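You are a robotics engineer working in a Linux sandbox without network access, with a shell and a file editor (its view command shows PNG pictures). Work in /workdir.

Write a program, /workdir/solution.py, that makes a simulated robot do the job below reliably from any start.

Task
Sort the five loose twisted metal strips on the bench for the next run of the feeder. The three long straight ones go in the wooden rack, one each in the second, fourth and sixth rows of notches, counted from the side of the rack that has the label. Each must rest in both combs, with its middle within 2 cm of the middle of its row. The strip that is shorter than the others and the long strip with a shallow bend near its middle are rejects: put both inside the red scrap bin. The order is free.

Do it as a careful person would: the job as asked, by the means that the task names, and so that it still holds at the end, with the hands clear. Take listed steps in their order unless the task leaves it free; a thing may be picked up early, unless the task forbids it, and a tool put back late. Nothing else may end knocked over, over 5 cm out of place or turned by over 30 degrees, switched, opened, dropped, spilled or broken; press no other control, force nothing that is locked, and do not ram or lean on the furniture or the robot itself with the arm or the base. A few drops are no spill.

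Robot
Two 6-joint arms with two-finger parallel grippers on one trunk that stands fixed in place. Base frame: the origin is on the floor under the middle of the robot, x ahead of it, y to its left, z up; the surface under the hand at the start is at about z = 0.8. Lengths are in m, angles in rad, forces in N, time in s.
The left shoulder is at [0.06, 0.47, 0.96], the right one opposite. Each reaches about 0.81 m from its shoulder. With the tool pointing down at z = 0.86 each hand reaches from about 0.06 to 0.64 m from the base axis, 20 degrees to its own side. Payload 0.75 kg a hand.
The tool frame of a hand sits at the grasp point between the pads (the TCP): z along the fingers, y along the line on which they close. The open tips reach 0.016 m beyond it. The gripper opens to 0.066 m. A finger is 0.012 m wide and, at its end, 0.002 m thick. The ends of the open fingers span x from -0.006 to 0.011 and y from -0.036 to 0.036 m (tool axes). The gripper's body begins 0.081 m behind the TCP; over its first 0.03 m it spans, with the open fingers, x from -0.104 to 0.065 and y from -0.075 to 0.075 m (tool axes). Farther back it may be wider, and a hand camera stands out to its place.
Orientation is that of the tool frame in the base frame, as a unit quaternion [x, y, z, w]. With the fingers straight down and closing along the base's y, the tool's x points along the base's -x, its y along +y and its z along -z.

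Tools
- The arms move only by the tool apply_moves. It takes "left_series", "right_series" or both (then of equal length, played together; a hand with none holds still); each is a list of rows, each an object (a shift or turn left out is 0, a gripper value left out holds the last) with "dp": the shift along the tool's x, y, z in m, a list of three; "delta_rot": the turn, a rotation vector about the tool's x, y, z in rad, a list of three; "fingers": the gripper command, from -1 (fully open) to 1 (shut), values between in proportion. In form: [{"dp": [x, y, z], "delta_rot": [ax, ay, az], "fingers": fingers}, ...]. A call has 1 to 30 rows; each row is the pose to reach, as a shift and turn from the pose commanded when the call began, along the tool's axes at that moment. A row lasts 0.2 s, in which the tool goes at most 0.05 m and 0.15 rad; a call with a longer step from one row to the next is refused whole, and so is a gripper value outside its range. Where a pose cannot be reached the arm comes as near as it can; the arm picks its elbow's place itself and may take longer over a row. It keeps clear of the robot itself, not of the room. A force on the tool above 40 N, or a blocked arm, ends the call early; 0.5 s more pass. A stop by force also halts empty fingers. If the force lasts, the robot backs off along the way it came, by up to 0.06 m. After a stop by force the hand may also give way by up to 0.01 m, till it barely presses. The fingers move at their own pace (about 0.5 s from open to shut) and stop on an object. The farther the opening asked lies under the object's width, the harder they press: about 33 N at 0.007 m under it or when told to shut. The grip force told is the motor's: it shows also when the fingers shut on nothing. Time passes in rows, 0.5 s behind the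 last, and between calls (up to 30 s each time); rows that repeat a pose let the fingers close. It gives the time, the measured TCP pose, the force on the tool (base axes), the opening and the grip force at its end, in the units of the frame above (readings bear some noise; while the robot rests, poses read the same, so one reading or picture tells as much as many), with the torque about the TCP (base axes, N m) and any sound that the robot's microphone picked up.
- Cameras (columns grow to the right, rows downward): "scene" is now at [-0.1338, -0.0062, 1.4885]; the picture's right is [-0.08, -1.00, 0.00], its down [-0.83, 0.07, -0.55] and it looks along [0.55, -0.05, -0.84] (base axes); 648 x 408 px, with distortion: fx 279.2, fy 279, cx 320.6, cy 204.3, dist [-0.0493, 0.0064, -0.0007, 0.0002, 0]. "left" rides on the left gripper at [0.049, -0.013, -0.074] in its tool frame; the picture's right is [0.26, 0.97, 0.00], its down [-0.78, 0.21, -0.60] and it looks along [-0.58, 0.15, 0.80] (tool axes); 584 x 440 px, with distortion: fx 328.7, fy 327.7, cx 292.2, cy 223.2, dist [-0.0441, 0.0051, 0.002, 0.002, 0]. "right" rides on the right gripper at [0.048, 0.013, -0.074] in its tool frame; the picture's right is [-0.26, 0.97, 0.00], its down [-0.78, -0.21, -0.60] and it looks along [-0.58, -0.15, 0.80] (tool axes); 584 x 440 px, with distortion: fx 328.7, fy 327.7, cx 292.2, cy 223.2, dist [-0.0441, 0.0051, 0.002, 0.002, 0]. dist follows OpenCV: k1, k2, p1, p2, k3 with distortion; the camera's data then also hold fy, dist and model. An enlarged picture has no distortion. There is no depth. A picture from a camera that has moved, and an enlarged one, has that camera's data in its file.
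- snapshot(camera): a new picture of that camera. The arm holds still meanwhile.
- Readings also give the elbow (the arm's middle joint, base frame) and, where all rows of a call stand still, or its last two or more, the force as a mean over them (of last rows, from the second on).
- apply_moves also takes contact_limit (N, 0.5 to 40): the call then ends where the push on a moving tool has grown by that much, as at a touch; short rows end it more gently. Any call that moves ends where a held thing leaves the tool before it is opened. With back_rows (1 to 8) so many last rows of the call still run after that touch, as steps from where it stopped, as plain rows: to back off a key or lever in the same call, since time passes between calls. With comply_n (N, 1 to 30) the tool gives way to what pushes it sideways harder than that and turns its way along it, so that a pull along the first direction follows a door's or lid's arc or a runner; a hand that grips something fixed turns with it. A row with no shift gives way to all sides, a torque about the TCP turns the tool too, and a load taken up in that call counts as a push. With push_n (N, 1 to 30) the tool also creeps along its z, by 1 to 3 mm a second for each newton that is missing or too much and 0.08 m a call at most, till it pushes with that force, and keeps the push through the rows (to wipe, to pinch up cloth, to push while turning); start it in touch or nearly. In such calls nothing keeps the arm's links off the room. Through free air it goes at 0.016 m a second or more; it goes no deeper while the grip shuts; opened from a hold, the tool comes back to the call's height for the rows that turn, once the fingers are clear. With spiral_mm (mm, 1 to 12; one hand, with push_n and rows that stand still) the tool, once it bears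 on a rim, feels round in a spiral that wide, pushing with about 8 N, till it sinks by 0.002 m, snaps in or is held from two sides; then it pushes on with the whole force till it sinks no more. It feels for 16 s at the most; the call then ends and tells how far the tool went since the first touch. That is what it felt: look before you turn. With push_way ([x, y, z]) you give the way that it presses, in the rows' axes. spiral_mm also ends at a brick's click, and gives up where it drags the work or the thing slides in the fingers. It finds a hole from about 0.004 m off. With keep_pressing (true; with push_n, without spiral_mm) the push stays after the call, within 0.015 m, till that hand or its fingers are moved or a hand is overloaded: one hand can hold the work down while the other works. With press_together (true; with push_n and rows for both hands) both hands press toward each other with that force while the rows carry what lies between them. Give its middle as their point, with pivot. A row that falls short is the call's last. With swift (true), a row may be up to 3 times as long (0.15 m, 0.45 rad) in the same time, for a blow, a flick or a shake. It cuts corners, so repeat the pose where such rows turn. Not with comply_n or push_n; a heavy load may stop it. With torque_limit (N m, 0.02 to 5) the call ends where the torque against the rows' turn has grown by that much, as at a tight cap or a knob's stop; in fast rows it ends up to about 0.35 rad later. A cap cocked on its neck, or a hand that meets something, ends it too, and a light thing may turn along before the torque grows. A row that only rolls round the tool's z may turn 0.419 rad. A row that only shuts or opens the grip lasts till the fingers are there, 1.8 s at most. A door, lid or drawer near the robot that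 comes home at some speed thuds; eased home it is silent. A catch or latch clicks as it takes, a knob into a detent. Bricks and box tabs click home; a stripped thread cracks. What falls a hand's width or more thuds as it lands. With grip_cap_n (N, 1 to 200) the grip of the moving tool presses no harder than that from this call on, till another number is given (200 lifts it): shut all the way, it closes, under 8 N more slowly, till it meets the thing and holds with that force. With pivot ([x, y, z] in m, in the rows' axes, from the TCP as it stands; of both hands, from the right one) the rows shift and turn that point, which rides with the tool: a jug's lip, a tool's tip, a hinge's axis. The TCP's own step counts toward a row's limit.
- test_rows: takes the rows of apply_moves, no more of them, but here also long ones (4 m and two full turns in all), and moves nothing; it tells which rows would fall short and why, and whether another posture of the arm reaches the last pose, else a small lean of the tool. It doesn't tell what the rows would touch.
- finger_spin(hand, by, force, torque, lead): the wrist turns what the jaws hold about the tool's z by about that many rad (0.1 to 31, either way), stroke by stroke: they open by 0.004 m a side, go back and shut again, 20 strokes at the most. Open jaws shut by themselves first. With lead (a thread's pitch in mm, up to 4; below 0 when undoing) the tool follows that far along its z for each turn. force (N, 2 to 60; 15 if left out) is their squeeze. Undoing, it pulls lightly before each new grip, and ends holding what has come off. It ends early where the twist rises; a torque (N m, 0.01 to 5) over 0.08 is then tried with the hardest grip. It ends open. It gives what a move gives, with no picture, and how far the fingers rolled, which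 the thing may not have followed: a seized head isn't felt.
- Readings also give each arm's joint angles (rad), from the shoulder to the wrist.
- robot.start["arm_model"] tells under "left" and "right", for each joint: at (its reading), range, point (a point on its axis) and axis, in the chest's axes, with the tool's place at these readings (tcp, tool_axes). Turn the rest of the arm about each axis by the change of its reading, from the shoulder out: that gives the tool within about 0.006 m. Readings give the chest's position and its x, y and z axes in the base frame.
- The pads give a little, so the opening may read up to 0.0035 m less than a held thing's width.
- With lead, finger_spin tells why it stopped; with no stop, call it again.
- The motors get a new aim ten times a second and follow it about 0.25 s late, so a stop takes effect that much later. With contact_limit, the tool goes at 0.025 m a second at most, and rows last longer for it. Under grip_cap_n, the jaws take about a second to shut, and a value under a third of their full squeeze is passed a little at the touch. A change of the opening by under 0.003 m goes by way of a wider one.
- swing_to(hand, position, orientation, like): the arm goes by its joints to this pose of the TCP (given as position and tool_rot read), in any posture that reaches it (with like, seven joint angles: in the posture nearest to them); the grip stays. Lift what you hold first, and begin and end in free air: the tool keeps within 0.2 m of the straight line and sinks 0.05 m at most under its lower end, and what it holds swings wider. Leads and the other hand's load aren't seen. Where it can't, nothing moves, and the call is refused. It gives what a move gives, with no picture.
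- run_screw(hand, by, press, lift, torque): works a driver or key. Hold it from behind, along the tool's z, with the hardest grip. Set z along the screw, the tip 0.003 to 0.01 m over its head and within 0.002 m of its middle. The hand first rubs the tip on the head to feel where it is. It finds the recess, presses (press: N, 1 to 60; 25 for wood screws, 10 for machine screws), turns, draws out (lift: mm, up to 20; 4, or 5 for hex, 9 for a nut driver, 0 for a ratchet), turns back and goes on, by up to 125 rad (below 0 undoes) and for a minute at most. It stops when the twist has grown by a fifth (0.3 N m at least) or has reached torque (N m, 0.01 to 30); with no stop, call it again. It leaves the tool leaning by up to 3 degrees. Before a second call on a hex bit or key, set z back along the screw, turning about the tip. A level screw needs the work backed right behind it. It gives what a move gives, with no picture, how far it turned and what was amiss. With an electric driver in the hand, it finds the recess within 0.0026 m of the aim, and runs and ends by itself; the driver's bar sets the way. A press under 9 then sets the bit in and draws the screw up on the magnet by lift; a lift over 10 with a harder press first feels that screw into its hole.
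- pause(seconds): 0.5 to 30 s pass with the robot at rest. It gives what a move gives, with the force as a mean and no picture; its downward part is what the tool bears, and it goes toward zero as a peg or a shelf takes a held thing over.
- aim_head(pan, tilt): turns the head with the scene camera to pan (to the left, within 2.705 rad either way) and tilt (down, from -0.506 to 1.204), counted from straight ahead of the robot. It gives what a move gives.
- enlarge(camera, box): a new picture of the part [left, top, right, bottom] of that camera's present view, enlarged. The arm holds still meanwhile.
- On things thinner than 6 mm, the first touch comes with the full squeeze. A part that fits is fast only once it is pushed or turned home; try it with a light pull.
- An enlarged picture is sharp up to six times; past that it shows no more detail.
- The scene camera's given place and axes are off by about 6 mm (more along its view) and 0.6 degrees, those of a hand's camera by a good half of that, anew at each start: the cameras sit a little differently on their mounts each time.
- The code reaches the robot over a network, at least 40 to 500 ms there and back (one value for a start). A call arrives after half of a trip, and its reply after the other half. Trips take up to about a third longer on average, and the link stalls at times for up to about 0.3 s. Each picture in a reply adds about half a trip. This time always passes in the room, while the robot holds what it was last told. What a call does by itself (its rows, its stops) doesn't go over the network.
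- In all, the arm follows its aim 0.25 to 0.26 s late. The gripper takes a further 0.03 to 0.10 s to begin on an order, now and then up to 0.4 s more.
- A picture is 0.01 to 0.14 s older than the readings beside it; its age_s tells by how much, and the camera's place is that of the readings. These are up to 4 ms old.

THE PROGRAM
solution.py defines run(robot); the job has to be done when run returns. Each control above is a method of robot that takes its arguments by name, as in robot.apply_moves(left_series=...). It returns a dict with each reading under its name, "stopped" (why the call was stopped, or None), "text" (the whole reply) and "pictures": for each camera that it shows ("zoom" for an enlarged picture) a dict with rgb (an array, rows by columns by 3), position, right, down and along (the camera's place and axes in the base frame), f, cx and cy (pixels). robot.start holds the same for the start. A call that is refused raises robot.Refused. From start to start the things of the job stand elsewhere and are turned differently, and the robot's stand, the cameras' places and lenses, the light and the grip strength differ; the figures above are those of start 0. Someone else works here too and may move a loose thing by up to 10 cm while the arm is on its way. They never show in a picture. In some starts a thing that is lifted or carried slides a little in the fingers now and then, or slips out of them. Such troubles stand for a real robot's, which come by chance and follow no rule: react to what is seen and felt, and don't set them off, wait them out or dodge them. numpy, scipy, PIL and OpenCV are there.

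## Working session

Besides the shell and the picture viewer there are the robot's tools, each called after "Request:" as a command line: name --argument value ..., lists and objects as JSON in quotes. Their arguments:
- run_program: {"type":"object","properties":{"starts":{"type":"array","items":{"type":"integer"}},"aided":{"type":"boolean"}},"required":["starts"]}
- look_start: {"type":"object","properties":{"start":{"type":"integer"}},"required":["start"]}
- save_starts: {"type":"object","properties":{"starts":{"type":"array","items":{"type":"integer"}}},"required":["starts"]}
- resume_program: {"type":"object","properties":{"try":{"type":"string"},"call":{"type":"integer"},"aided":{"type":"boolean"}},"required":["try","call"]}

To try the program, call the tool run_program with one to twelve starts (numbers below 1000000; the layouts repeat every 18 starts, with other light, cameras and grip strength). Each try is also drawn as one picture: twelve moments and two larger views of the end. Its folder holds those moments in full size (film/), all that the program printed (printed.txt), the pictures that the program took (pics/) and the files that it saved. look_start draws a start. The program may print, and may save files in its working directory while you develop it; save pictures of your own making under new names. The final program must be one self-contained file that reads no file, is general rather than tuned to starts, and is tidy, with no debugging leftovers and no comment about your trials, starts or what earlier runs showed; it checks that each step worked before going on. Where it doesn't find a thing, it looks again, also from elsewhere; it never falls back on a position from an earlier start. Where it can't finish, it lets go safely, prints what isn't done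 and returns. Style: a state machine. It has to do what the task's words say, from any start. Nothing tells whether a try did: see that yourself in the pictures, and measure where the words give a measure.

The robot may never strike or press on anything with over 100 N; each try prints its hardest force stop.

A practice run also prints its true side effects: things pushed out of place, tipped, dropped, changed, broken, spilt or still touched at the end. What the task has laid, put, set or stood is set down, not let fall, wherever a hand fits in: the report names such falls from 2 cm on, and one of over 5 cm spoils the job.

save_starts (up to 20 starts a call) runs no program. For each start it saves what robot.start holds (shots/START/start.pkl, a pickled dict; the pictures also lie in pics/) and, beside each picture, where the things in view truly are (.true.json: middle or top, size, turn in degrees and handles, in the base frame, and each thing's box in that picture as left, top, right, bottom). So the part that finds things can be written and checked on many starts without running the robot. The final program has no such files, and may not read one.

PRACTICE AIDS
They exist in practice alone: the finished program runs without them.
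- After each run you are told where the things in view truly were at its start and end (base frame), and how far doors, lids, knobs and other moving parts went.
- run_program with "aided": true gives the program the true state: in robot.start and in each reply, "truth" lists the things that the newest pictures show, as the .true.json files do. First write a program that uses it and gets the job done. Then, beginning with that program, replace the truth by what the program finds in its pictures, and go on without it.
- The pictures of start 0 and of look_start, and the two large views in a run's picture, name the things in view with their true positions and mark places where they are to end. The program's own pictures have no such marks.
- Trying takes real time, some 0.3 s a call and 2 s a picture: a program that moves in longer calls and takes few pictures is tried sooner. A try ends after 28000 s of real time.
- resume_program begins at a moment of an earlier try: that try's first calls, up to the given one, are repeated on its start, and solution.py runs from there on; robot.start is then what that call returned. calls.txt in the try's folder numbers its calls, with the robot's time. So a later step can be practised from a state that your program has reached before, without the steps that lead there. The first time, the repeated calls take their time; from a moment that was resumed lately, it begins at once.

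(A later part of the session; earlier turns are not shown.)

```bash
cd /workdir && cat src/g_planner.py src/h_cell.py
```

```text
# ---------------------------------------------------------------- planning

def excess(value, free, scale):
    """A cost that is nil up to free, and one at scale beyond it."""
    return np.maximum((value - free) / scale, 0) ** 2


class Relief:
    """A map of how high the things on the bench stand."""

    STEP, ORIGIN, SHAPE = 0.002, np.array([-0.1, -0.9]), np.array([550, 850])

    def __init__(self, things):
        self.maps = {0: np.full(self.SHAPE, BENCH_Z, np.float32)}
        for thing in things:
            tops = thing.tops()
            np.maximum.at(self.maps[0].ravel(), self.cells(tops), tops[:, 2])

    def cells(self, points):
        index = np.clip(((points[..., :2] - self.ORIGIN) / self.STEP).astype(np.int32), 0, self.SHAPE - 1)
        return index[..., 0] * self.SHAPE[1] + index[..., 1]

    def depth(self, points, margins):
        """For each margin: how far each point lies under the highest thing within that margin of it."""
        cells, sizes = self.cells(points), [round(margin / self.STEP) for margin in margins]
        for size in set(sizes) - set(self.maps):
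            self.maps[size] = cv2.dilate(self.maps[0], disc(2 * size + 1))
        return np.array([self.maps[size].ravel()[cells] - points[..., 2] for size in sizes])


class RowGoal:
    """A row of the rack.

    A goal has the height to come in at, the opening for letting go, by how much the strip may be
    let go too high, and how much of the planned room the hand uses up at the end. Its poses() gives
    poses for a strip, what they cost, and the points, riding with the strip, that must stay clear.
    """

    hover, opening, give, sink = 0.030, 0.015, 0.0005, 0

    def __init__(self, rack, row):
        self.fixture, self.row = rack, row

    def poses(self, strip):
        along, roll = options(np.linspace(-0.009, 0.009, 7), np.arange(-0.8, 0.81, 0.1))
        seat = Rack.seat(self.row)
        poses = self.fixture.pose @ frames(seat[0], along, seat[2], self.fixture.heading(strip), roll)
        return poses, excess(abs(along), 0, 0.005) + excess(abs(roll), 0, 0.8), strip.axis([-0.15, 0.15])


class BinGoal:
    """Anywhere along the bin, as near its floor as the hand can get."""

    hover, opening, give, sink = BIN_TOP + 0.015, 0.026, 0.006, 0.003

    def __init__(self, scrap_bin):
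        self.fixture = scrap_bin

    def poses(self, strip):
        spare = BIN_HALF[1] - strip.length / 2 - 0.020
        aside, along, roll = options(np.arange(-0.06, 0.061, 0.004), (-spare, 0, spare), np.arange(-0.7, 0.71, 0.1))
        poses = self.fixture.pose @ frames(aside, along, BIN_WALL + STRIP_RADIUS + 0.003,
                                           self.fixture.heading(strip), roll)
        return poses, excess(abs(roll), 0, 0.8), strip.axis(strip.stations(spare=0.005))


class BenchGoal:
    """An open spot on the bench, from which the strip is easy to take up again."""

    hover, opening, give, sink, fixture = 0.040, 0.015, 0.002, 0.001, None

    @staticmethod
    def poses(strip):
        x, y, roll = options(np.arange(0.25, 0.46, 0.02), np.arange(-0.36, 0.17, 0.04), np.arange(-0.6, 0.61, 0.2))
        poses = frames(x, y, BENCH_Z + STRIP_RADIUS + 0.002, np.copysign(np.pi / 2, strip.pose[1, 0]), roll)
        wanted = -0.30 if strip.kind == "straight" else 0.12
        costs = excess(abs(x - 0.33), 0, 0.06) + excess(abs(y - wanted), 0, 0.06) + excess(abs(roll), 0, 0.8)
        room = [side * aside * strip.level[:3, 1] + Z * up
                for side in (-1, 1) for aside, up in ((0.01, 0.005), (0.05, 0.06))]
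        return poses, costs, (strip.axis(strip.stations(0.016))[:, None] + room).reshape(-1, 3)


class Planner:
    """Finds grasps, ways, views and poses for letting go, for one arm among some things."""

    OPENING, PINCH, PINCH_HEIGHT, MOST_COST = 0.026, 0.014, 0.003, 150
    MARGINS, MARGIN_COSTS = np.array([0.016, 0.012, 0.008, 0.006, 0.004]), np.array([0, 1, 4, 9, 25])

    def __init__(self, arm, things):
        self.arm, self.relief = arm, Relief(things)

    def limb(self, tools):
        """The wrists and elbows that go with tool poses, with the elbow up."""
        wrists = tools[:, :3, 3] - WRIST_LENGTH * tools[:, :3, 2]
        line = wrists - self.arm.shoulder
        span = np.linalg.norm(line, axis=1, keepdims=True)
        along = (span ** 2 + UPPER_ARM ** 2 - FOREARM ** 2) / (2 * span)
        up = unit(np.cross(np.cross(line, Z), line)) * np.sqrt(np.maximum(UPPER_ARM ** 2 - along ** 2, 0))
        return wrists, self.arm.shoulder + unit(line) * along + up

    def strain(self, tools):
        """The cost of poses that stretch the arm, or bring its wrist near a limit or straight."""
        wrists, elbows = self.limb(tools)
        span = np.linalg.norm(wrists - self.arm.shoulder, axis=1)
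        forearm, fingers = unit(wrists - elbows), tools[:, :3, 2]
        hinge = unit(np.cross(forearm, fingers))
        bend, twist, roll = np.arccos(np.clip([(forearm * fingers).sum(1),
                                               (hinge * unit(np.cross(Z, wrists - self.arm.shoulder))).sum(1),
                                               (hinge * tools[:, :3, 1]).sum(1)], -1, 1))
        return (excess(span, 0.50, 0.04) + excess(span, 0.565, 0.003) + excess(span, 0.17, -0.005)
                + excess(bend, 0.55, -0.05) + excess(bend, 1.85, 0.03) + excess(twist, 0.9, 0.08)
                + excess(roll, 2.4, 0.06) + excess(roll, 0, 4))

    def lifts(self, tools, opening, margins, load=None):
        """For each margin: how far each pose must rise to keep it. Fingers and load may rest on things."""
        margins = np.array(margins)
        wrists, elbows = self.limb(tools)
        forearm = wrists[:, None] + np.linspace(0, 0.6, 10)[:, None] * (elbows - wrists)[:, None]
        fingers = np.vstack([finger_points(side, opening) for side in (-1, 1)])
        needs = [self.relief.depth(carry(tools, BODY), margins).max(2) + margins[:, None],
                 self.relief.depth(forearm - Z * FOREARM_RADIUS, margins + FOREARM_RADIUS).max(2) + margins[:, None],
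                 self.relief.depth(carry(tools, fingers), margins - 0.003).max(2)]
        if load is not None:
            needs.append(self.relief.depth(carry(tools, load) - Z * STRIP_RADIUS, margins + 0.006).max(2))
        return np.maximum(np.max(needs, axis=0), 0)

    def eased(self, tools, opening, give, load=None):
        """The poses, raised where more room is worth it, and what room and rise cost."""
        lifts = self.lifts(tools, opening, self.MARGINS, load)
        costs = self.MARGIN_COSTS[:, None] + excess(lifts, 0, give) + excess(lifts, 0.036, 0.0005)
        best = costs.argmin(0), np.arange(len(tools))
        return frames(z=lifts[best]) @ tools, costs[best]

    def grasps(self, strip, bias):
        """Tool poses that pinch the tape where it lies flat against the pads, cheapest first, with their costs.

        Pads that reach only part of the way down the tape meet it askew, so the hand is turned to suit.
        bias(tools) is a further cost.
        """
        rolls = np.arange(-0.6, 0.61, 0.075)
        flip, turn, pitch, roll = options((0, np.pi), range(-3, 5), np.arange(-0.75, 0.76, 0.25), rolls)
        flat = (np.pi / 2 + roll - strip.level_phase) / TWIST
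        station = flat % HALF_TWIST + (turn - 1) * HALF_TWIST
        places = strip.axis(station)
        under = -self.relief.depth(places, [0])[0]
        corner = 0.005 * np.abs(np.sin(pitch)) + (self.PINCH / 2 + 0.002) * np.abs(np.sin(roll))
        overlap = np.clip((under - 0.002 - corner) / np.cos(pitch) / np.cos(roll), -0.005, 0.010)
        askew = TWIST * np.maximum(STRIP_RADIUS - 0.001 - overlap, 0) / 2
        tools = (strip.level @ frames(yaw=strip.slant(station), roll=roll + np.pi)
                 @ frames(yaw=flip + askew, pitch=pitch) @ frames(-PAD_X, 0, overlap - TIP_Z))
        tools[:, :3, 3] += places - strip.middle
        tools, costs = self.eased(tools, self.OPENING, 0.0005)
        costs += (self.strain(tools) + self.strain(frames(z=0.08) @ tools) / 2 + excess(abs(pitch), 0, 0.2)
                  + excess(abs(station), 0, 0.025) + excess(abs(station), strip.length / 2 - 0.04, 0.002)
                  + excess(overlap, 0.0075, -0.0012) + excess(abs(roll), 0, 0.5) + bias(tools))
        best = costs.reshape(-1, len(rolls)).argmin(1) + np.arange(0, len(costs), len(rolls))
        best = best[np.argsort(costs[best])]
        return list(zip(tools[best], costs[best]))

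    def release(self, strip, tool, goal, bound=MOST_COST):
        """The best pose for letting go of a strip that the tool holds like this, and its cost; or None."""
        poses, costs, load = goal.poses(strip)
        tools = poses @ invert(strip.level) @ tool
        costs = costs + (self.strain(tools) + self.strain(frames(z=goal.hover) @ tools)) / 2
        tools, costs = tools[costs < bound], costs[costs < bound]
        if not len(tools):
            return None
        tools, more = self.eased(tools, goal.opening, goal.give, carry(invert(tool), load))
        best = np.argmin(costs + more)
        return (tools[best], (costs + more)[best]) if (costs + more)[best] < bound else None

    def grasp(self, strip, goal, bias):
        """The best grasp for taking a strip to a goal, or None."""
        best, bound = None, self.MOST_COST
        for tool, cost in self.grasps(strip, bias):
            release = self.release(strip, tool, goal, bound - cost - 0.5)
            if release:
                best, bound = tool, cost + release[1]
        return best

    def way(self, pose, load=None):
        """Motor angles that lead up, across and down to a pose, as low as the things allow."""
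        arm, here = self.arm, self.arm.tool()
        level = min(here[2, 3], pose[2, 3])
        for _ in range(12):
            start, end = (shifted(low, Z * max(level - low[2, 3], 0)) for low in (here, pose))
            rise, top = arm.straight(arm.q, start), arm.posture(end)
            descent = None if top is None else arm.straight(top, pose)
            if not (rise and descent):
                break
            across = np.linspace(rise[-1], top, 30)
            lowered = frames(z=-0.012) @ np.array([arm.tool(q) for q in across])
            lift = self.lifts(lowered, arm.opening, [0.014], load).max()
            if not lift:
                return [*rise, *across, *descent]
            level += lift + 0.004
        raise Setback(f"the {arm.hand} arm has no clear way")

    def facing(self, target, distances, height):
        """Tool poses, well above everything, from which the hand's camera looks toward a target."""
        low, high = (1.2, -0.7, -0.7, distances[0]), (5.1, 0.7, 0.7, distances[1])
        yaw, roll, pitch, distance = np.random.default_rng(0).uniform(low, high, (1500, 4)).T
        tools = frames(yaw=yaw, roll=roll + np.pi, pitch=pitch)
        cameras = tools @ self.arm.mount
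        sight = unit(cameras[:, :3, 2] - 0.35 * cameras[:, :3, 1])
        tools[:, :3, 3] = target - distance[:, None] * sight - cameras[:, :3, 3]
        hand = carry(tools, np.vstack([BODY, Z * TIP_Z]))
        return tools[(self.strain(tools) < 3) & (hand[..., 2].min(1) > height)
                     & (hand[..., 0].max(1) < max(HAND_LIMIT_X, target[0] + 0.02))
                     & (self.lifts(tools, FULL_OPENING, [0.07])[0] == 0)]

    def vantages(self, target, distances, height, count):
        """Well spread poses for looking at a target, in a good order for going round them."""
        postures = [q for q in map(self.arm.posture, self.facing(target, distances, height)[:50]) if q is not None]
        chosen = sorted(postures, key=lambda q: np.linalg.norm(q - self.arm.q))[:1]
        while len(chosen) < min(count, len(postures)):
            chosen.append(max(postures, key=lambda q: np.linalg.norm(q - np.array(chosen), axis=1).min()))
        tour = [self.arm.q]
        while chosen:
            tour.append(chosen.pop(np.argmin([np.linalg.norm(q - tour[-1]) for q in chosen])))
        return [self.arm.tool(q) for q in tour[1:]]

    def lookouts(self, points, count):
        """A few different poses from which the hand's camera sees the most of some points, from high up."""
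        tools = self.facing(points.mean(0), (0.2, 0.42), 0.92)
        cameras = tools @ self.arm.mount
        rays = cameras[:, None, :3, 3] - points
        right, down, along = np.moveaxis(-rays @ cameras[:, :3, :3], -1, 0)
        past_fingers = (down < -0.3 * along) | (np.abs(right) < 0.25 * along)
        framed = (np.abs(right) < 0.8 * along) & (np.abs(down) < 0.62 * along) & past_fingers
        lines = points + np.multiply.outer(np.arange(0.03, 0.25, 0.008), unit(rays))
        clear = self.relief.depth(lines, [0.004])[0].max(0) < 0
        costs = (-10 * (framed & clear).mean(1) + 5 * np.linalg.norm(rays.mean(1), axis=1)
                 + 4 * np.abs(unit(rays.mean(1))[:, 0]) + self.strain(tools) / 5)
        chosen = []
        for tool in tools[np.argsort(costs)]:
            apart = all(np.linalg.norm(gap(tool, other)[:3]) > 0.06 for other in chosen)
            if len(chosen) < count and apart and self.arm.posture(tool) is not None:
                chosen.append(tool)
        return chosen


# ---------------------------------------------------------------- the bench as the robot knows it

class Cell:
    """The arms, the cameras and what they have shown."""

    TILES = [corners((0.29, 0.31, 0.02), (0.44, y, BENCH_Z + 0.02)) for y in (-0.33, 0.12)]

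    def __init__(self, robot):
        self.robot = robot
        self.right, self.left = self.arms = [Arm(robot, hand) for hand in ("right", "left")]
        self.scene = self.head = self.calibration = self.rack = self.bin = None
        self.tints, self.sighted = {}, {}
        self.loose, self.racked, self.binned = [], {}, []

    @property
    def strips(self):
        return [*self.loose, *self.racked.values(), *self.binned]

    @property
    def missing(self):
        return max(sum(KINDS.values()) - len(self.strips), 0)

    def things(self, without=()):
        return [thing for thing in (self.rack, self.bin, *self.strips) if thing and thing not in without]

    def planner(self, arm, without=()):
        return Planner(arm, self.things(without))

    def travel(self, arm, pose, speed=0.04, load=None):
        arm.follow(self.planner(arm).way(pose, load), speed)

    def park(self, arm, load=None):
        pose = frame((0.30, arm.shoulder[1], 1.15), rot(Y * np.pi))
        if arm.miss(pose) > 0.05:
            self.travel(arm, pose, load=load)
            arm.lag = arm.LAG.copy()
        if load is None and arm.opening < FULL_OPENING - 0.005:
            arm.grip(FULL_OPENING)

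    def withdraw(self, arm, opening):
        """Open a little and draw the fingers back along themselves, or straight up out of the bin."""
        arm.grip(opening)
        tool = arm.tool()
        arm.move(shifted(tool, Z * BinGoal.hover) if self.bin.surrounds(tool[:3, 3]) else backed(tool, 0.045))

    # Pictures

    def view(self, viewer, picture):
        """A picture with the robot masked out. A camera's first one gives the colour of the bench."""
        view = View(picture, viewer.camera(), self.tints.get(viewer, (0, 0)))
        for arm in self.arms:
            for part in arm.hulls(own_camera=arm is viewer):
                view.cover(part, 4)
        if viewer not in self.tints:
            pixels = view.pixels(bench_grid(BENCH_Z, 0.01, (0.22, 0.45), (-0.55, 0.5)))
            pixels = pixels[view.sees(pixels)]
            self.tints[viewer] = [np.median(sample(view.tint[..., k], pixels)) for k in (0, 1)]
            return self.view(viewer, picture)
        return view

    def hand_view(self, arm):
        picture = self.robot.snapshot(camera=arm.hand)["pictures"][arm.hand]
        arm.sync(picture)
        return self.view(arm, picture)

    def scene_view(self, points):
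        """An enlarged picture of some points from the scene camera."""
        whole = View(self.scene, self.head.camera())
        pixels = np.clip(whole.pixels(points), 20, (whole.width - 20, whole.height - 20))
        box = np.r_[pixels.min(0) - 10, pixels.max(0) + 10].astype(int).tolist()
        return self.view(self.head, self.robot.enlarge(camera="scene", box=box)["pictures"]["zoom"])

    def tiles(self):
        """Pictures of the rack's and of the bin's side of the bench."""
        return [self.scene_view(tile) for tile in self.TILES]

    # Rack and bin

    def begin(self, pan, tilt):
        """Aim the head and begin a new calibration, with no fixture and no strip known."""
        self.robot.aim_head(pan=pan, tilt=tilt)
        self.scene = self.robot.snapshot(camera="scene")["pictures"]["scene"]
        self.head, self.calibration = Head(self.scene), Calibration()
        for viewer in (self.head, *self.arms):
            self.calibration.add(viewer)
        self.sighted, self.loose, self.racked, self.binned = {}, [], {}, []

    def learn(self, viewer, view, fixture):
        """Calibrate by a fixture in a picture; tells whether it was where it might be."""
        fit = self.calibration.look(viewer, view, fixture)
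        if fit:
            self.calibration.learn(viewer, view, fixture, fit)
        return fit is not None

    def find_fixture(self, kind, view):
        fixture = kind.find(view)
        if fixture:
            self.calibration.add(fixture)
        if not (fixture and self.learn(self.head, view, fixture)):
            raise Setback(f"the {kind.__name__.lower()} is not in sight")
        if kind is Rack and fixture.print_share(view, 1) > fixture.print_share(view, -1):
            fixture = Rack(fixture.place + [0, 0, np.pi])
            self.calibration.add(fixture)
            self.learn(self.head, view, fixture)
        return fixture

    def calibrate(self, arm, fixture, distances, height):
        """Fit the camera's mount by the fingertips, then the arm by views of a fixture; tells whether it worked."""
        view, edges = self.hand_view(arm), fingertip_edges(arm.opening)
        view.covered[:] = False
        outline = Outline(view, -view.light / 60, view.covered, lambda x: view.pixels(edges, nudge(arm.mount, x)))
        fit = Fit(outline, np.diag(arm.ERROR_SPREAD[12:] ** 2), 3000)
        if fit.share > 0.6:
            self.calibration.learn_mount(arm, fit)
        good = 0
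        for pose in self.planner(arm).vantages(fixture.pose[:3, 3], distances, height, 7):
            self.travel(arm, pose)
            good += self.learn(arm, self.hand_view(arm), fixture)
        self.park(arm)
        return good >= 4

    def track(self, fixture, view, least=0.0):
        """Follow a fixture that has gone farther than least; tells how far it went, or None if it is out of sight."""
        place = fixture.sighted(view)
        if place is None:
            return None
        change = place - self.sighted.get(fixture, fixture.place)
        way = np.linalg.norm(change[:2]) + 0.15 * abs(change[2])
        if way > least:
            before, riders = fixture.pose, [strip for strip in self.strips if fixture.surrounds(strip.middle)]
            fixture.place = fixture.place + change * (fixture in self.sighted)
            self.sighted[fixture] = place
            for strip in riders:
                strip.pose = fixture.pose @ invert(before) @ strip.pose
        return way

    # Strips

    def forget(self, strip):
        self.loose, self.binned = ([other for other in group if other is not strip]
                                   for group in (self.loose, self.binned))
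        self.racked = {row: other for row, other in self.racked.items() if other is not strip}

    def file(self, strip):
        """Count a strip that was seen from near by as racked, binned or loose."""
        row = self.rack.row_of(strip)
        if row:
            self.racked[row] = strip
        else:
            (self.binned if self.bin.holds(strip) else self.loose).append(strip)

    def review(self, views):
        """Forget the strips that are in plain sight but no longer where they were."""
        for strip in (*self.loose, *self.racked.values()):
            if strip.in_sight(views) > 0.6:
                now, s = strip.fitted(views, Strip.STILL), strip.stations()
                slide = np.linalg.norm(now.with_ends(views, 0.1).middle - now.middle)
                if (now.match(views) < Strip.LEAST_MATCH or slide > 0.025
                        or np.linalg.norm(now.rims(s) - strip.rims(s), axis=2).max() > 0.005):
                    self.forget(strip)

    def discover(self, views, height, xs=WORK_X, ys=WORK_Y):
        """Those of the missing strips that the first of the views shows at about a height."""
        found, duds = [], []
        if not self.missing:
            return found
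        views, relief = [view.without(self.strips) for view in views], Relief(self.things())
        for piece in sightings(views[0], height, xs, ys):
            if len(found) == self.missing or len(duds) == 15:
                break
            if (piece.in_sight(views[:1]) < 0.5
                    or any(np.linalg.norm(piece.middle - dud.axis(), axis=1).min() < 0.006 for dud in duds)):
                continue
            strip = identify(piece, views, relief)
            if strip:
                found.append(strip)
                views, relief = [view.without([strip]) for view in views], Relief(self.things() + found)
            else:
                duds.append(piece)
        return found

    def sweep(self, arm, points, heights, count):
        """Look for missing strips around some points with a hand's camera, from up to count poses."""
        xs, ys = np.column_stack([points.min(0) - 0.08, points.max(0) + 0.08])[:2]
        for lookout in self.planner(arm).lookouts(points, count):
            if self.missing:
                self.travel(arm, lookout)
                view = self.hand_view(arm)
                for height in heights:
                    for strip in self.discover([view], BENCH_Z + height, xs, ys):
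                        self.file(strip)
        self.park(arm)
```

```bash
cd /workdir && cat src/c_models.py src/d_strips.py
```

```text
# ---------------------------------------------------------------- rack, bin and gripper

def hidden(points, eye, boxes):
    """Which points have one of the boxes, given as (middle, half size), between them and the eye."""
    ray = (eye - points)[:, None]
    ray = np.where(np.abs(ray) < 1e-9, 1e-9, ray)
    near = (boxes[:, 0] - boxes[:, 1] - points[:, None]) / ray
    far = (boxes[:, 0] + boxes[:, 1] - points[:, None]) / ray
    enter, leave = np.minimum(near, far).max(2), np.maximum(near, far).min(2)
    return ((leave > enter) & (leave > 0.005)).any(1)


def plate(half, height):
    """Close-set points on a level rectangle."""
    return grid(*(np.linspace(-h, h, round(h / 0.0006)) for h in half), [height]).reshape(-1, 3)


class Fixture:
    """A thing of known shape that stands on the bench at place = (x, y, yaw)."""

    def __init__(self, place):
        self.place = np.array(place, float)

    @property
    def pose(self):
        return standing(self.place)

    def hulls(self):
        return [carry(self.pose, self.CORNERS)]

    def local(self, points):
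        return carry(invert(self.pose), points)

    def surrounds(self, points):
        return np.all(np.abs(self.local(points)[..., :2]) < self.CORNERS[-1, :2])

    def heading(self, strip):
        """The yaw, in its own axes, at which a strip lies along it after the least turn."""
        return np.copysign(np.pi / 2, strip.pose[:3, 0] @ self.pose[:3, 1])

    def fit(self, view, camera, covariance, guesses):
        """Fit the unknowns x by its outline as seen from camera(x); None if the picture doesn't show it so."""
        edges = carry(self.pose, self.edges(self.local(view.pose[:3, 3])))
        edges = edges[:, view.shows(view.pixels(edges[0]), -60)]
        if edges.shape[1] < 30:
            return None
        fit = Fit(Outline(view, *self.contrast(view), lambda x: view.pixels(edges, camera(x))), covariance, guesses)
        return fit if fit.share > 0.52 and fit.support > 25 else None

    def sighted(self, view):
        """Where a picture shows it, be it at its place or moved; None if nowhere."""
        def fit_near(guess, spread):
            fit = guess.fit(view, lambda x: guess.pose @ invert(standing(guess.place + x)) @ view.pose,
                            np.diag(np.square(spread * np.array([1, 1, 4]))), 2000)
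            return (fit.support, guess.place + fit.x) if fit else (0, None)

        results, found = [fit_near(self, 0.004)], self.find(view)
        if found:
            found.place[2] += np.pi * round((self.place[2] - found.place[2]) / np.pi)
            results.append(fit_near(found, 0.015))
        return max(results, key=lambda result: result[0])[1]


class Rack(Fixture):
    """Rows run along its y; they are counted from the label, which is at its -x side."""

    TEETH = [np.array([NOTCH_PITCH * k, y, TOOTH_TOP]) for y in (-COMB_Y, COMB_Y) for k in range(-3, 4)]
    BOXES = np.array(
        [((0, y, NOTCH_FLOOR / 2), (BOARD_HALF[0], COMB_HALF, NOTCH_FLOOR / 2)) for y in (-COMB_Y, COMB_Y)]
        + [(top * [1, 1, 0.5], (TOOTH_HALF, COMB_HALF, TOOTH_TOP / 2)) for top in TEETH])
    EDGES = np.hstack([rectangle(Z * BOARD_TOP, BOARD_HALF), rectangle(X * LABEL_X + Z * BOARD_TOP, LABEL_HALF)]
                      + [rectangle(top, (TOOTH_HALF, COMB_HALF)) for top in TEETH])
    CORNERS = corners((*BOARD_HALF, TOOTH_TOP / 2), Z * TOOTH_TOP / 2)

    def edges(self, eye):
        return self.EDGES[:, ~hidden(self.EDGES[0], eye, self.BOXES)]

    @staticmethod
    def contrast(view):
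        return view.light / 60, grow(view.dark | view.red, 7) | ~grow(view.wood, 9)

    def tops(self):
        points = plate(BOARD_HALF, BOARD_TOP)
        comb = np.abs(np.abs(points[:, 1]) - COMB_Y) < COMB_HALF
        tooth = np.abs((points[comb, 0] / NOTCH_PITCH + 0.5) % 1 - 0.5) < TOOTH_HALF / NOTCH_PITCH
        points[comb, 2] = np.where(tooth, TOOTH_TOP, NOTCH_FLOOR)
        return carry(self.pose, points)

    @staticmethod
    def seat(row):
        """The middle of a strip that rests in a row, in the rack's axes."""
        return np.array([(row - 3.5) * NOTCH_PITCH, 0, NOTCH_FLOOR + STRIP_RADIUS])

    def row_of(self, strip):
        """The asked row in which a straight strip rests, centred and down in both combs; else None."""
        rests = self.local(strip.axis([-COMB_Y, COMB_Y]))
        for row in ROWS:
            across, along, up = (rests - self.seat(row)).T
            if strip.kind == "straight" and np.hypot(across, up).max() < 0.0045 and abs(along.mean()) < 0.015:
                return row
        return None

    @classmethod
    def find(cls, view):
        """The wooden patch of the board's size, turned so that its label has the print."""
        points = bench_grid(BENCH_Z + 0.015, 0.004)
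        pixels = view.pixels(points)
        mask = np.uint8((sample(view.wood, pixels) > 0.5) & view.shows(pixels))
        mask = solid(cv2.morphologyEx(mask, cv2.MORPH_CLOSE, disc(5)), 9)
        count, labels = cv2.connectedComponents(np.uint8(mask))
        for label in range(1, count):
            middle, sides, degrees = cv2.minAreaRect(np.float32(points[labels == label][:, :2]))
            if np.all(np.abs(np.sort(sides) - 2 * np.array(BOARD_HALF)) < 0.06):
                yaw = np.radians(degrees) + (np.pi / 2 if sides[0] > sides[1] else 0)
                return cls((*middle, yaw))
        return None

    def print_share(self, view, side):
        """How much of the place for a label, at this side of the board, is printed on."""
        patch = grid(np.linspace(-0.005, 0.005, 9), np.linspace(-0.04, 0.04, 70), [BOARD_TOP])
        light = sample(view.light, view.pixels(carry(self.pose, patch - X * side * LABEL_X)))
        return np.abs(np.diff(light, axis=1)).mean()


class Bin(Fixture):
    """An open box, long along its y."""

    CORNERS = corners((*BIN_HALF, BIN_TOP / 2), Z * BIN_TOP / 2)

    @staticmethod
    def edges(eye):
        """The silhouette: the rims of far walls, the feet of near walls and the corners between them."""
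        half = np.array([*BIN_HALF, 0])
        walls = [(X, Y), (Y, -X), (-X, -Y), (-Y, X)]
        facing = [(eye - out * half) @ out > 0 for out, _ in walls]
        parts = []
        for k, (out, side) in enumerate(walls):
            span = side * (half - 1.5 * BIN_CORNER)
            if facing[k]:
                foot = out * (half - BIN_FOOT) + Z * BIN_FOOT
                normal = unit(np.cross(side, eye - foot))
                normal *= np.sign(normal @ (out - Z))
                middle = foot + BIN_FOOT * normal
            else:
                normal, middle = out + Z * 0.1, out * half + Z * BIN_TOP
                normal = unit(np.cross(side, eye - middle))
                normal *= np.sign(normal @ (out + Z))
            parts.append(edge(middle - span, middle + span, normal, 0.006))
            if facing[k] != facing[(k + 1) % 4]:
                axis = (out + side) * (half - BIN_CORNER)
                normal = unit(np.cross(Z, eye - axis))
                normal *= np.sign(normal @ (out + side))
                line = axis + BIN_CORNER * normal
                parts.append(edge(line + Z * 0.015, line + Z * (BIN_TOP - 0.008), normal, 0.006))
        return np.hstack(parts)

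    @staticmethod
    def contrast(view):
        excess = blur(view.rgb[..., 0] - view.rgb[..., 1], 0.7)
        return np.clip(excess / 60, -1, 1.6), grow(view.dark | solid(view.wood, 5), 7)

    def tops(self):
        points = plate(BIN_HALF, BIN_WALL)
        points[np.any(np.abs(points[:, :2]) > np.array(BIN_HALF) - BIN_WALL, axis=1), 2] = BIN_TOP
        return carry(self.pose, points)

    def holds(self, strip):
        return self.surrounds(strip.axis(strip.stations(spare=0.05))) and strip.middle[2] < BENCH_Z + BIN_TOP / 2

    @classmethod
    def find(cls, view):
        """The place whose silhouette best covers the largest red patch."""
        count, labels, stats, _ = cv2.connectedComponentsWithStats(np.uint8(solid(view.red, 5)))
        if count < 2:
            return None
        patch = labels == 1 + np.argmax(stats[1:, cv2.CC_STAT_AREA])
        target = np.float32(cv2.convexHull(cv2.findNonZero(np.uint8(patch))))
        points = bench_grid(BENCH_Z + BIN_TOP / 2, 0.01)
        under = points[sample(patch, view.pixels(points)) > 0.5]
        if not len(under):
            return None

        def overlap(place):
            hull = cv2.convexHull(np.float32(view.pixels(carry(standing(place), cls.CORNERS))))
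            common = cv2.intersectConvexConvex(hull, target)[0]
            return common / (cv2.contourArea(hull) + cv2.contourArea(target) - common)

        place = max((np.r_[under.mean(0)[:2], yaw] for yaw in np.arange(-1.6, 1.6, 0.1)), key=overlap)
        for step in (0.016, 0.008, 0.004, 0.002):
            place = max(place + grid(*[np.arange(-2, 3)] * 3).reshape(-1, 3) * step * [1, 1, 4], key=overlap)
        return cls(place) if overlap(place) > 0.75 else None


def bench_grid(height, step, xs=WORK_X, ys=WORK_Y):
    return grid(np.arange(*xs, step), np.arange(*ys, step), [height])[:, :, 0]


def finger_point(side, opening, depth, front, outer):
    """A point on one of a finger's four long edges, depth behind its tip, in the tool's axes."""
    x = 0.0099 + 0.187 * depth if front else -0.0002 - 0.349 * depth
    y = opening / 2 + (0.479 if outer else 0.088) * depth
    return np.array([x, side * y, TIP_Z - depth])


def fingertip_edges(opening):
    """The fingertips' silhouette as the hand's camera sees it."""
    parts = []
    for side in (-1, 1):
        def at(depth, front, outer):
            return finger_point(side, opening, depth, front, outer)
        parts += [edge(at(0, True, False) - X * 0.001, at(0, False, False) + X * 0.001, (0, -side, 1), 0.001),
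                  edge(at(0.002, False, False), at(0.03, False, False), (-1, -side, 0), 0.002),
                  edge(at(0.002, True, True), at(0.025, True, True), (1, 0.3 * side, 1), 0.0015)]
    return np.hstack(parts)


def finger_points(side, opening):
    """Points that span a finger, in the tool's axes."""
    points = np.array([finger_point(side, opening, depth, front, outer) + Y * side * 0.002 * outer
                       for depth in (0, 0.005, 0.01, 0.02, 0.03, 0.045, 0.06, 0.075, 0.09)
                       for front in (False, True) for outer in (False, True)])
    return np.clip(points, (-0.03, -opening / 2 - 0.03, -1), (0.03, opening / 2 + 0.03, 1))


def box_edges(low, high, step):
    axes = [np.linspace(a, b, int(np.ceil((b - a) / step)) + 1) for a, b in zip(low, high)]
    points = grid(*axes).reshape(-1, 3)
    return points[(np.isclose(points, low) | np.isclose(points, high)).sum(1) >= 2]


# The gripper's body in the tool's axes: rail, rail's middle, bracket, camera and wrist.
BODY_PARTS = [box_edges((-0.024, -0.075, -0.106), (0.024, 0.075, -0.081), 0.008),
              box_edges((-0.036, -0.035, -0.106), (0.036, 0.035, -0.081), 0.015),
              box_edges((-0.112, -0.023, -0.136), (-0.036, 0.023, -0.090), 0.010),
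              box_edges((0.040, -0.025, -0.097), (0.066, 0.025, -0.068), 0.010),
              box_edges((-0.032, -0.032, -0.200), (0.032, 0.032, -0.106), 0.011)]
BODY = np.vstack(BODY_PARTS)

# ---------------------------------------------------------------- strips

class Strip:
    """A twisted tape along the x of its pose, with a flat tab at one end.

    From the knee to the other end it turns toward its y by the angle kink.
    """

    # Likely sizes of the six parts of a change (see changed).
    STILL = (0.001, 0.0005, 0.002, 0.005, 0.1, 0.01)
    SIGHTED = (0.003, 0.0003, 0.001, 0.03, 0.3, 0.1)
    NEARED = (0.003, 0.001, 0.004, 0.015, 0.2, 0.01)
    HELD = (0.002, 0.003, 0.05, 0.06, 0.3, 0.02)
    SLIPPED = (0.003, 0.005, 0.2, 0.1, 0.5, 0.02)
    LAID = (0.004, 0.004, 0.03, 0.025, 0.5, 0.03)
    LEAST_MATCH, GOOD_MATCH, NEARBY = 0.24, 0.34, (-0.035, 0, 0.035)

    def __init__(self, pose, length=LONG, kink=0.0, phase=0.0, tab=1, knee=KNEE):
        self.pose, self.length, self.kink, self.phase, self.tab, self.knee = pose, length, kink, phase, tab, knee

    @property
    def middle(self):
        return self.pose[:3, 3]

    @property
    def level(self):
        """Its pose, rolled so that its y is level."""
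        return lying(*carry(self.pose, [-X, X]))

    @property
    def level_phase(self):
        """The angle of the tape's width at its middle, counted from level."""
        return np.arctan2(*(self.across(0.0) @ self.level[:3, :3])[:0:-1])

    def slant(self, s):
        """By how much the kink turns the tape aside at a station, seen from above."""
        return np.diff(self.axis([s - 0.01, s + 0.01]), axis=0)[0] @ self.level[:3, 1] / 0.02

    @property
    def surroundings(self):
        """The corners of a box around it, with room to spare."""
        return carry(self.pose, corners((LONG / 2 + 0.035, 0.018, 0.018)))

    @property
    def kind(self):
        return "short" if self.length == SHORT else "bent" if abs(self.kink) > 0.07 else "straight"

    @property
    def raised(self):
        """Whether it lies on something other than the bench."""
        return self.axis()[:, 2].max() > BENCH_Z + STRIP_RADIUS + 0.004

    def carried(self, motion):
        return Strip(motion @ self.pose, self.length, self.kink, self.phase, self.tab)

    def changed(self, x, pivot=0.0):
        """x: shift along its y and z, turn about its y and z at the station pivot, change of phase and of kink."""
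        pose = self.pose @ frame((pivot, x[0], x[1]), rot((0, x[2], x[3]))) @ frame(-X * pivot)
        return Strip(pose, self.length, self.kink + x[5] * (self.length != SHORT), self.phase + x[4], self.tab, self.knee)

    def slid(self, way, knee=KNEE):
        """The same twist, with the ends farther along."""
        return Strip(self.pose @ frame(X * way), self.length, self.kink, self.phase + TWIST * way, self.tab, knee)

    def stations(self, step=0.008, spare=0.0):
        half = self.length / 2 - spare
        return np.linspace(-half, half, round(2 * half / step) + 1)

    def axis(self, s=None):
        s = self.stations() if s is None else np.asarray(s, float)
        aside = self.kink * np.maximum(-self.tab * s - self.knee, 0)
        return carry(self.pose, s[..., None] * X + aside[..., None] * Y)

    def across(self, s):
        """The direction of the tape's width."""
        twisted = self.tab * np.minimum(self.tab * np.asarray(s), self.length / 2 - TAB)
        angle = (self.phase + TWIST * twisted)[..., None]
        return (np.cos(angle) * Y + np.sin(angle) * Z) @ self.pose[:3, :3].T

    def rims(self, s):
        """Points on both edges of the tape."""
        return self.axis(s) + np.multiply.outer((-STRIP_RADIUS, STRIP_RADIUS), self.across(s))

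    def tops(self):
        angle = np.linspace(0, np.pi, 24)[:, None]
        arch = STRIP_RADIUS * (np.cos(angle) * self.level[:3, 1] + np.sin(angle) * Z)
        return (self.axis(self.stations(0.0012))[:, None] + arch).reshape(-1, 3)

    def hulls(self):
        """Two convex sets of points that together enclose it."""
        angle = np.linspace(0, 2 * np.pi, 12, endpoint=False)[:, None]
        ring = STRIP_RADIUS * (np.cos(angle) * self.pose[:3, 1] + np.sin(angle) * self.pose[:3, 2])
        return [(self.axis([-self.tab * self.knee, end * self.length])[:, None] + ring).reshape(-1, 3) for end in (-0.5, 0.5)]

    def traced(self, view, s):
        """The rims in a picture: their pixels, and how many pixels they go on in a millimetre."""
        pixels = view.pixels(self.rims(np.r_[s, s + 0.001])).reshape(2, 2, -1, 2)
        return np.stack([pixels[:, 0], pixels[:, 1] - pixels[:, 0]]).reshape(2, -1, 2)

    def support(self, view):
        """How well its outline lies on edges, beyond what straight edges give it by chance; and how much is in sight."""
        def scored(pixels, directions):
            weights = view.sees(pixels) * np.linalg.norm(directions, axis=1) ** 0.5
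            return view.agreement(pixels[None], directions)[0] * weights, weights

        ends = self.rims(np.array([-0.5, 0.5]) * self.length)
        across = np.linspace(*ends, 11)[1:-1].reshape(-1, 3)
        step = np.tile(unit(ends[1] - ends[0]), (9, 1)) * 0.001
        tips = view.pixels(across), view.pixels(across + step) - view.pixels(across)
        scores, weights = scored(*np.hstack([self.traced(view, self.stations(0.002, 0.001)), tips]))
        out_of_step = Strip(self.pose, np.inf, self.kink, self.phase + np.pi / 2, self.tab, self.knee)
        chances = scored(*out_of_step.traced(view, self.stations(0.002, -HALF_TWIST / 2)))[0].reshape(2, -1).sum(0)
        return scores.sum() - np.convolve(chances, np.ones(20) / 20, "valid").clip(0).sum(), weights.sum()

    def match(self, views):
        """About 0.4 on tape, near 0 on other things."""
        support, weight = np.sum([self.support(view) for view in views], axis=0)
        return support / (weight + 20)

    def gain(self, views, level):
        """A score that grows with the length of tape that it covers, and falls where its match is under a level."""
        return np.sum([self.support(view) for view in views], axis=0) @ (1, -level)

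    def fitted(self, views, spread, pivot=0.0, count=300):
        """This strip moved onto its rims in the pictures. spread: the likely size of each part of changed()."""
        random, spread, s = np.random.default_rng(0), np.array(spread), self.stations(0.003)
        best, doubt = np.zeros(6), np.eye(6)
        for number in (5 * count, *[count] * 9):
            changes = random.normal(size=(number, 6)) @ np.linalg.cholesky(doubt).T
            scores = -0.5 * ((best + changes) ** 2).sum(1)
            for view in views:
                here, slopes = jacobian(lambda x: self.changed(x * spread, pivot).traced(view, s), best, 0.02)
                seen = view.sees(here[0])
                if seen.sum() > 5:
                    scale = np.linalg.norm(here[1, seen], axis=1)
                    moves = np.moveaxis(np.float32(slopes[:, seen]) @ np.float32(changes.T), -1, 1)
                    sigma = min(0.4 * moves[0, :20].std(), 3 * np.median(scale) + 1)
                    scores += view.agreement(*(np.float32(here[:, None, seen]) + moves), sigma) @ scale ** 0.5
            leaders = changes[np.argsort(-scores)[:count // 12]]
            best, doubt = best + leaders.mean(0), 1.1 * np.cov(leaders.T) + 0.1 * doubt
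        return self.changed(best * spread, pivot)

    def sought(self, views, spread, tries, pivot=0.0):
        """The best of several fits, all but one begun from guesses scattered around this strip."""
        guesses = np.random.default_rng(0).normal(size=(tries, 6)) * spread * 1.5
        guesses[0] = 0
        return max((self.changed(x, pivot).fitted(views, spread, pivot) for x in guesses),
                   key=lambda strip: strip.match(views))

    def with_ends(self, views, reach):
        """This strip slid along itself to where its ends show."""
        level = 0.55 * max(self.match(views), Strip.LEAST_MATCH)
        ways = np.arange(-reach, reach + 1e-6, 0.002)
        gains = [self.slid(way, KNEE + self.tab * way).gain(views, level) - abs(way) / 0.01 for way in ways]
        return self.slid(ways[np.argmax(gains)])

    def measured(self, views, ways):
        """This strip with the length, ends and kink that fit best; its middle is sought about some stations."""
        views = [view for view in views if self.in_sight([view]) > 0.1] or views
        level, choices = 0.55 * max(self.match(views), Strip.LEAST_MATCH), []
        for way, length, tab in itertools.product(ways, (SHORT, LONG), (-1, 1)):
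            leg = self.axis([way, way + 0.1 * tab][::tab])
            guess = Strip(frame(self.axis(way), lying(*leg)[:3, :3]), length, 0, self.level_phase + TWIST * way, tab)
            choices.append(guess.fitted(views, Strip.SIGHTED, count=120).with_ends(views, 0.024))
        best = max(choices, key=lambda strip: strip.gain(views, level))
        return best.fitted(views, Strip.SIGHTED).with_ends(views, 0.012).fitted(views, Strip.STILL)

    def rested(self, views, relief):
        """This strip moved along the first view's rays to where it rests on things and has the right size."""
        eye = views[0].pose[:3, 3]
        heights = options(*[np.arange(0, 0.14, 0.004)] * 2) + BENCH_Z + STRIP_RADIUS
        rays = carry(self.pose, np.outer((-0.5, 0.5), X * self.length)) - eye
        ends = eye + rays[:, None] * ((heights - eye[2]) / rays[:, 2:])[..., None]
        sunk = relief.depth(np.linspace(*ends, 160)[5:-5] - Z * STRIP_RADIUS, [0])[0].reshape(3, 50, -1).max(1)
        resting = (sunk.max(0) < 0.0022) & (sunk[::2].min(0) > -0.0022)
        choices = [Strip(lying(*pair), self.length, self.kink, self.level_phase, self.tab)
                   for pair in np.swapaxes(ends, 0, 1)[resting]]
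        return max(choices + [self], key=lambda strip: strip.match(views) - 0.06 * (strip is self) - strip.middle[2] / 2)

    def in_sight(self, views):
        """The share of its rims that is in some picture and not masked out."""
        return np.any([view.sees(view.pixels(self.rims(self.stations(0.004)))) for view in views], axis=0).mean()


def lying(start, end):
    """The pose whose x runs from start to end, with its y level."""
    along = unit(end - start)
    aside = unit(np.cross(Z, along))
    return frame((start + end) / 2, np.column_stack([along, aside, np.cross(along, aside)]))


def turn_maps(view, points, yaws):
    """For each yaw and each point: how well one turn of tape, flat at that point, fits the picture."""
    pixels = view.pixels(points)
    seen = view.sees(pixels)
    slopes = np.float32([view.pixels(points[seen] + 0.001 * axis) - pixels[seen] for axis in (X, Y, Z)]) * 1000
    sigma = 0.0015 * np.median(np.linalg.norm(slopes[:2], axis=2))
    s, maps = np.linspace(-0.45, 0.45, 10) * HALF_TWIST, np.zeros((len(yaws), *seen.shape))
    for layer, yaw in zip(maps, yaws):
        rims, ahead = (np.float32(Strip(frame(axes=rot(Z * yaw))).rims(s + way)).reshape(-1, 3) for way in (0, 0.001))
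        at, directions = np.float32(pixels[seen]) + np.tensordot(rims, slopes, 1), np.tensordot(ahead - rims, slopes, 1)
        parts = zip(np.array_split(at, 4, axis=1), np.array_split(directions, 4, axis=1))
        layer[seen] = np.concatenate([view.agreement(*part, sigma).mean(0) for part in parts])
    return maps


def sightings(view, height, xs, ys, step=0.003):
    """Level pieces of tape at a height, wherever a picture shows five turns in a row; the likeliest first."""
    points = bench_grid(height, step, xs, ys)
    if view.sees(view.pixels(points)).sum() < 100:
        return []
    maps = turn_maps(view, points, np.arange(12) * np.pi / 12)
    best = maps.max(0)
    peaks = np.argwhere((best >= cv2.dilate(best, disc(3))) & (best > 0.15))
    yaws = np.arange(0, np.pi, 0.02)
    row = np.multiply.outer(np.arange(-5, 6) * HALF_TWIST / 2 / step, [np.cos(yaws), np.sin(yaws)])
    rows, columns = np.moveaxis(peaks[:, None, :, None] + row, 2, 0)
    layers = np.broadcast_to(np.rint(yaws * 12 / np.pi) % 12, rows.shape)
    fits = map_coordinates(maps, [layers, rows, columns], order=1)
    scores = np.sort(fits[:, 1::2], axis=1)[:, :-1].mean(1) - np.maximum(fits[:, ::2].mean(1), 0)
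    return [Strip(frame(points[tuple(peaks[k])], rot(Z * yaws[scores[k].argmax()])), 5 * HALF_TWIST)
            for k in np.argsort(-scores.max(1))[:150] if scores[k].max() > 0.1]


def identify(piece, views, relief):
    """The whole strip to which a sighted piece of tape belongs; None if the pictures don't bear it out."""
    piece = piece.fitted(views, Strip.SIGHTED)
    if piece.match(views) < Strip.LEAST_MATCH - 0.05:
        return None
    strip = piece.measured(views, np.arange(-2, 3) * HALF_TWIST).rested(views, relief).measured(views, [0])
    return strip if strip.match(views) > Strip.LEAST_MATCH and strip.in_sight(views) > 0.4 else None
```

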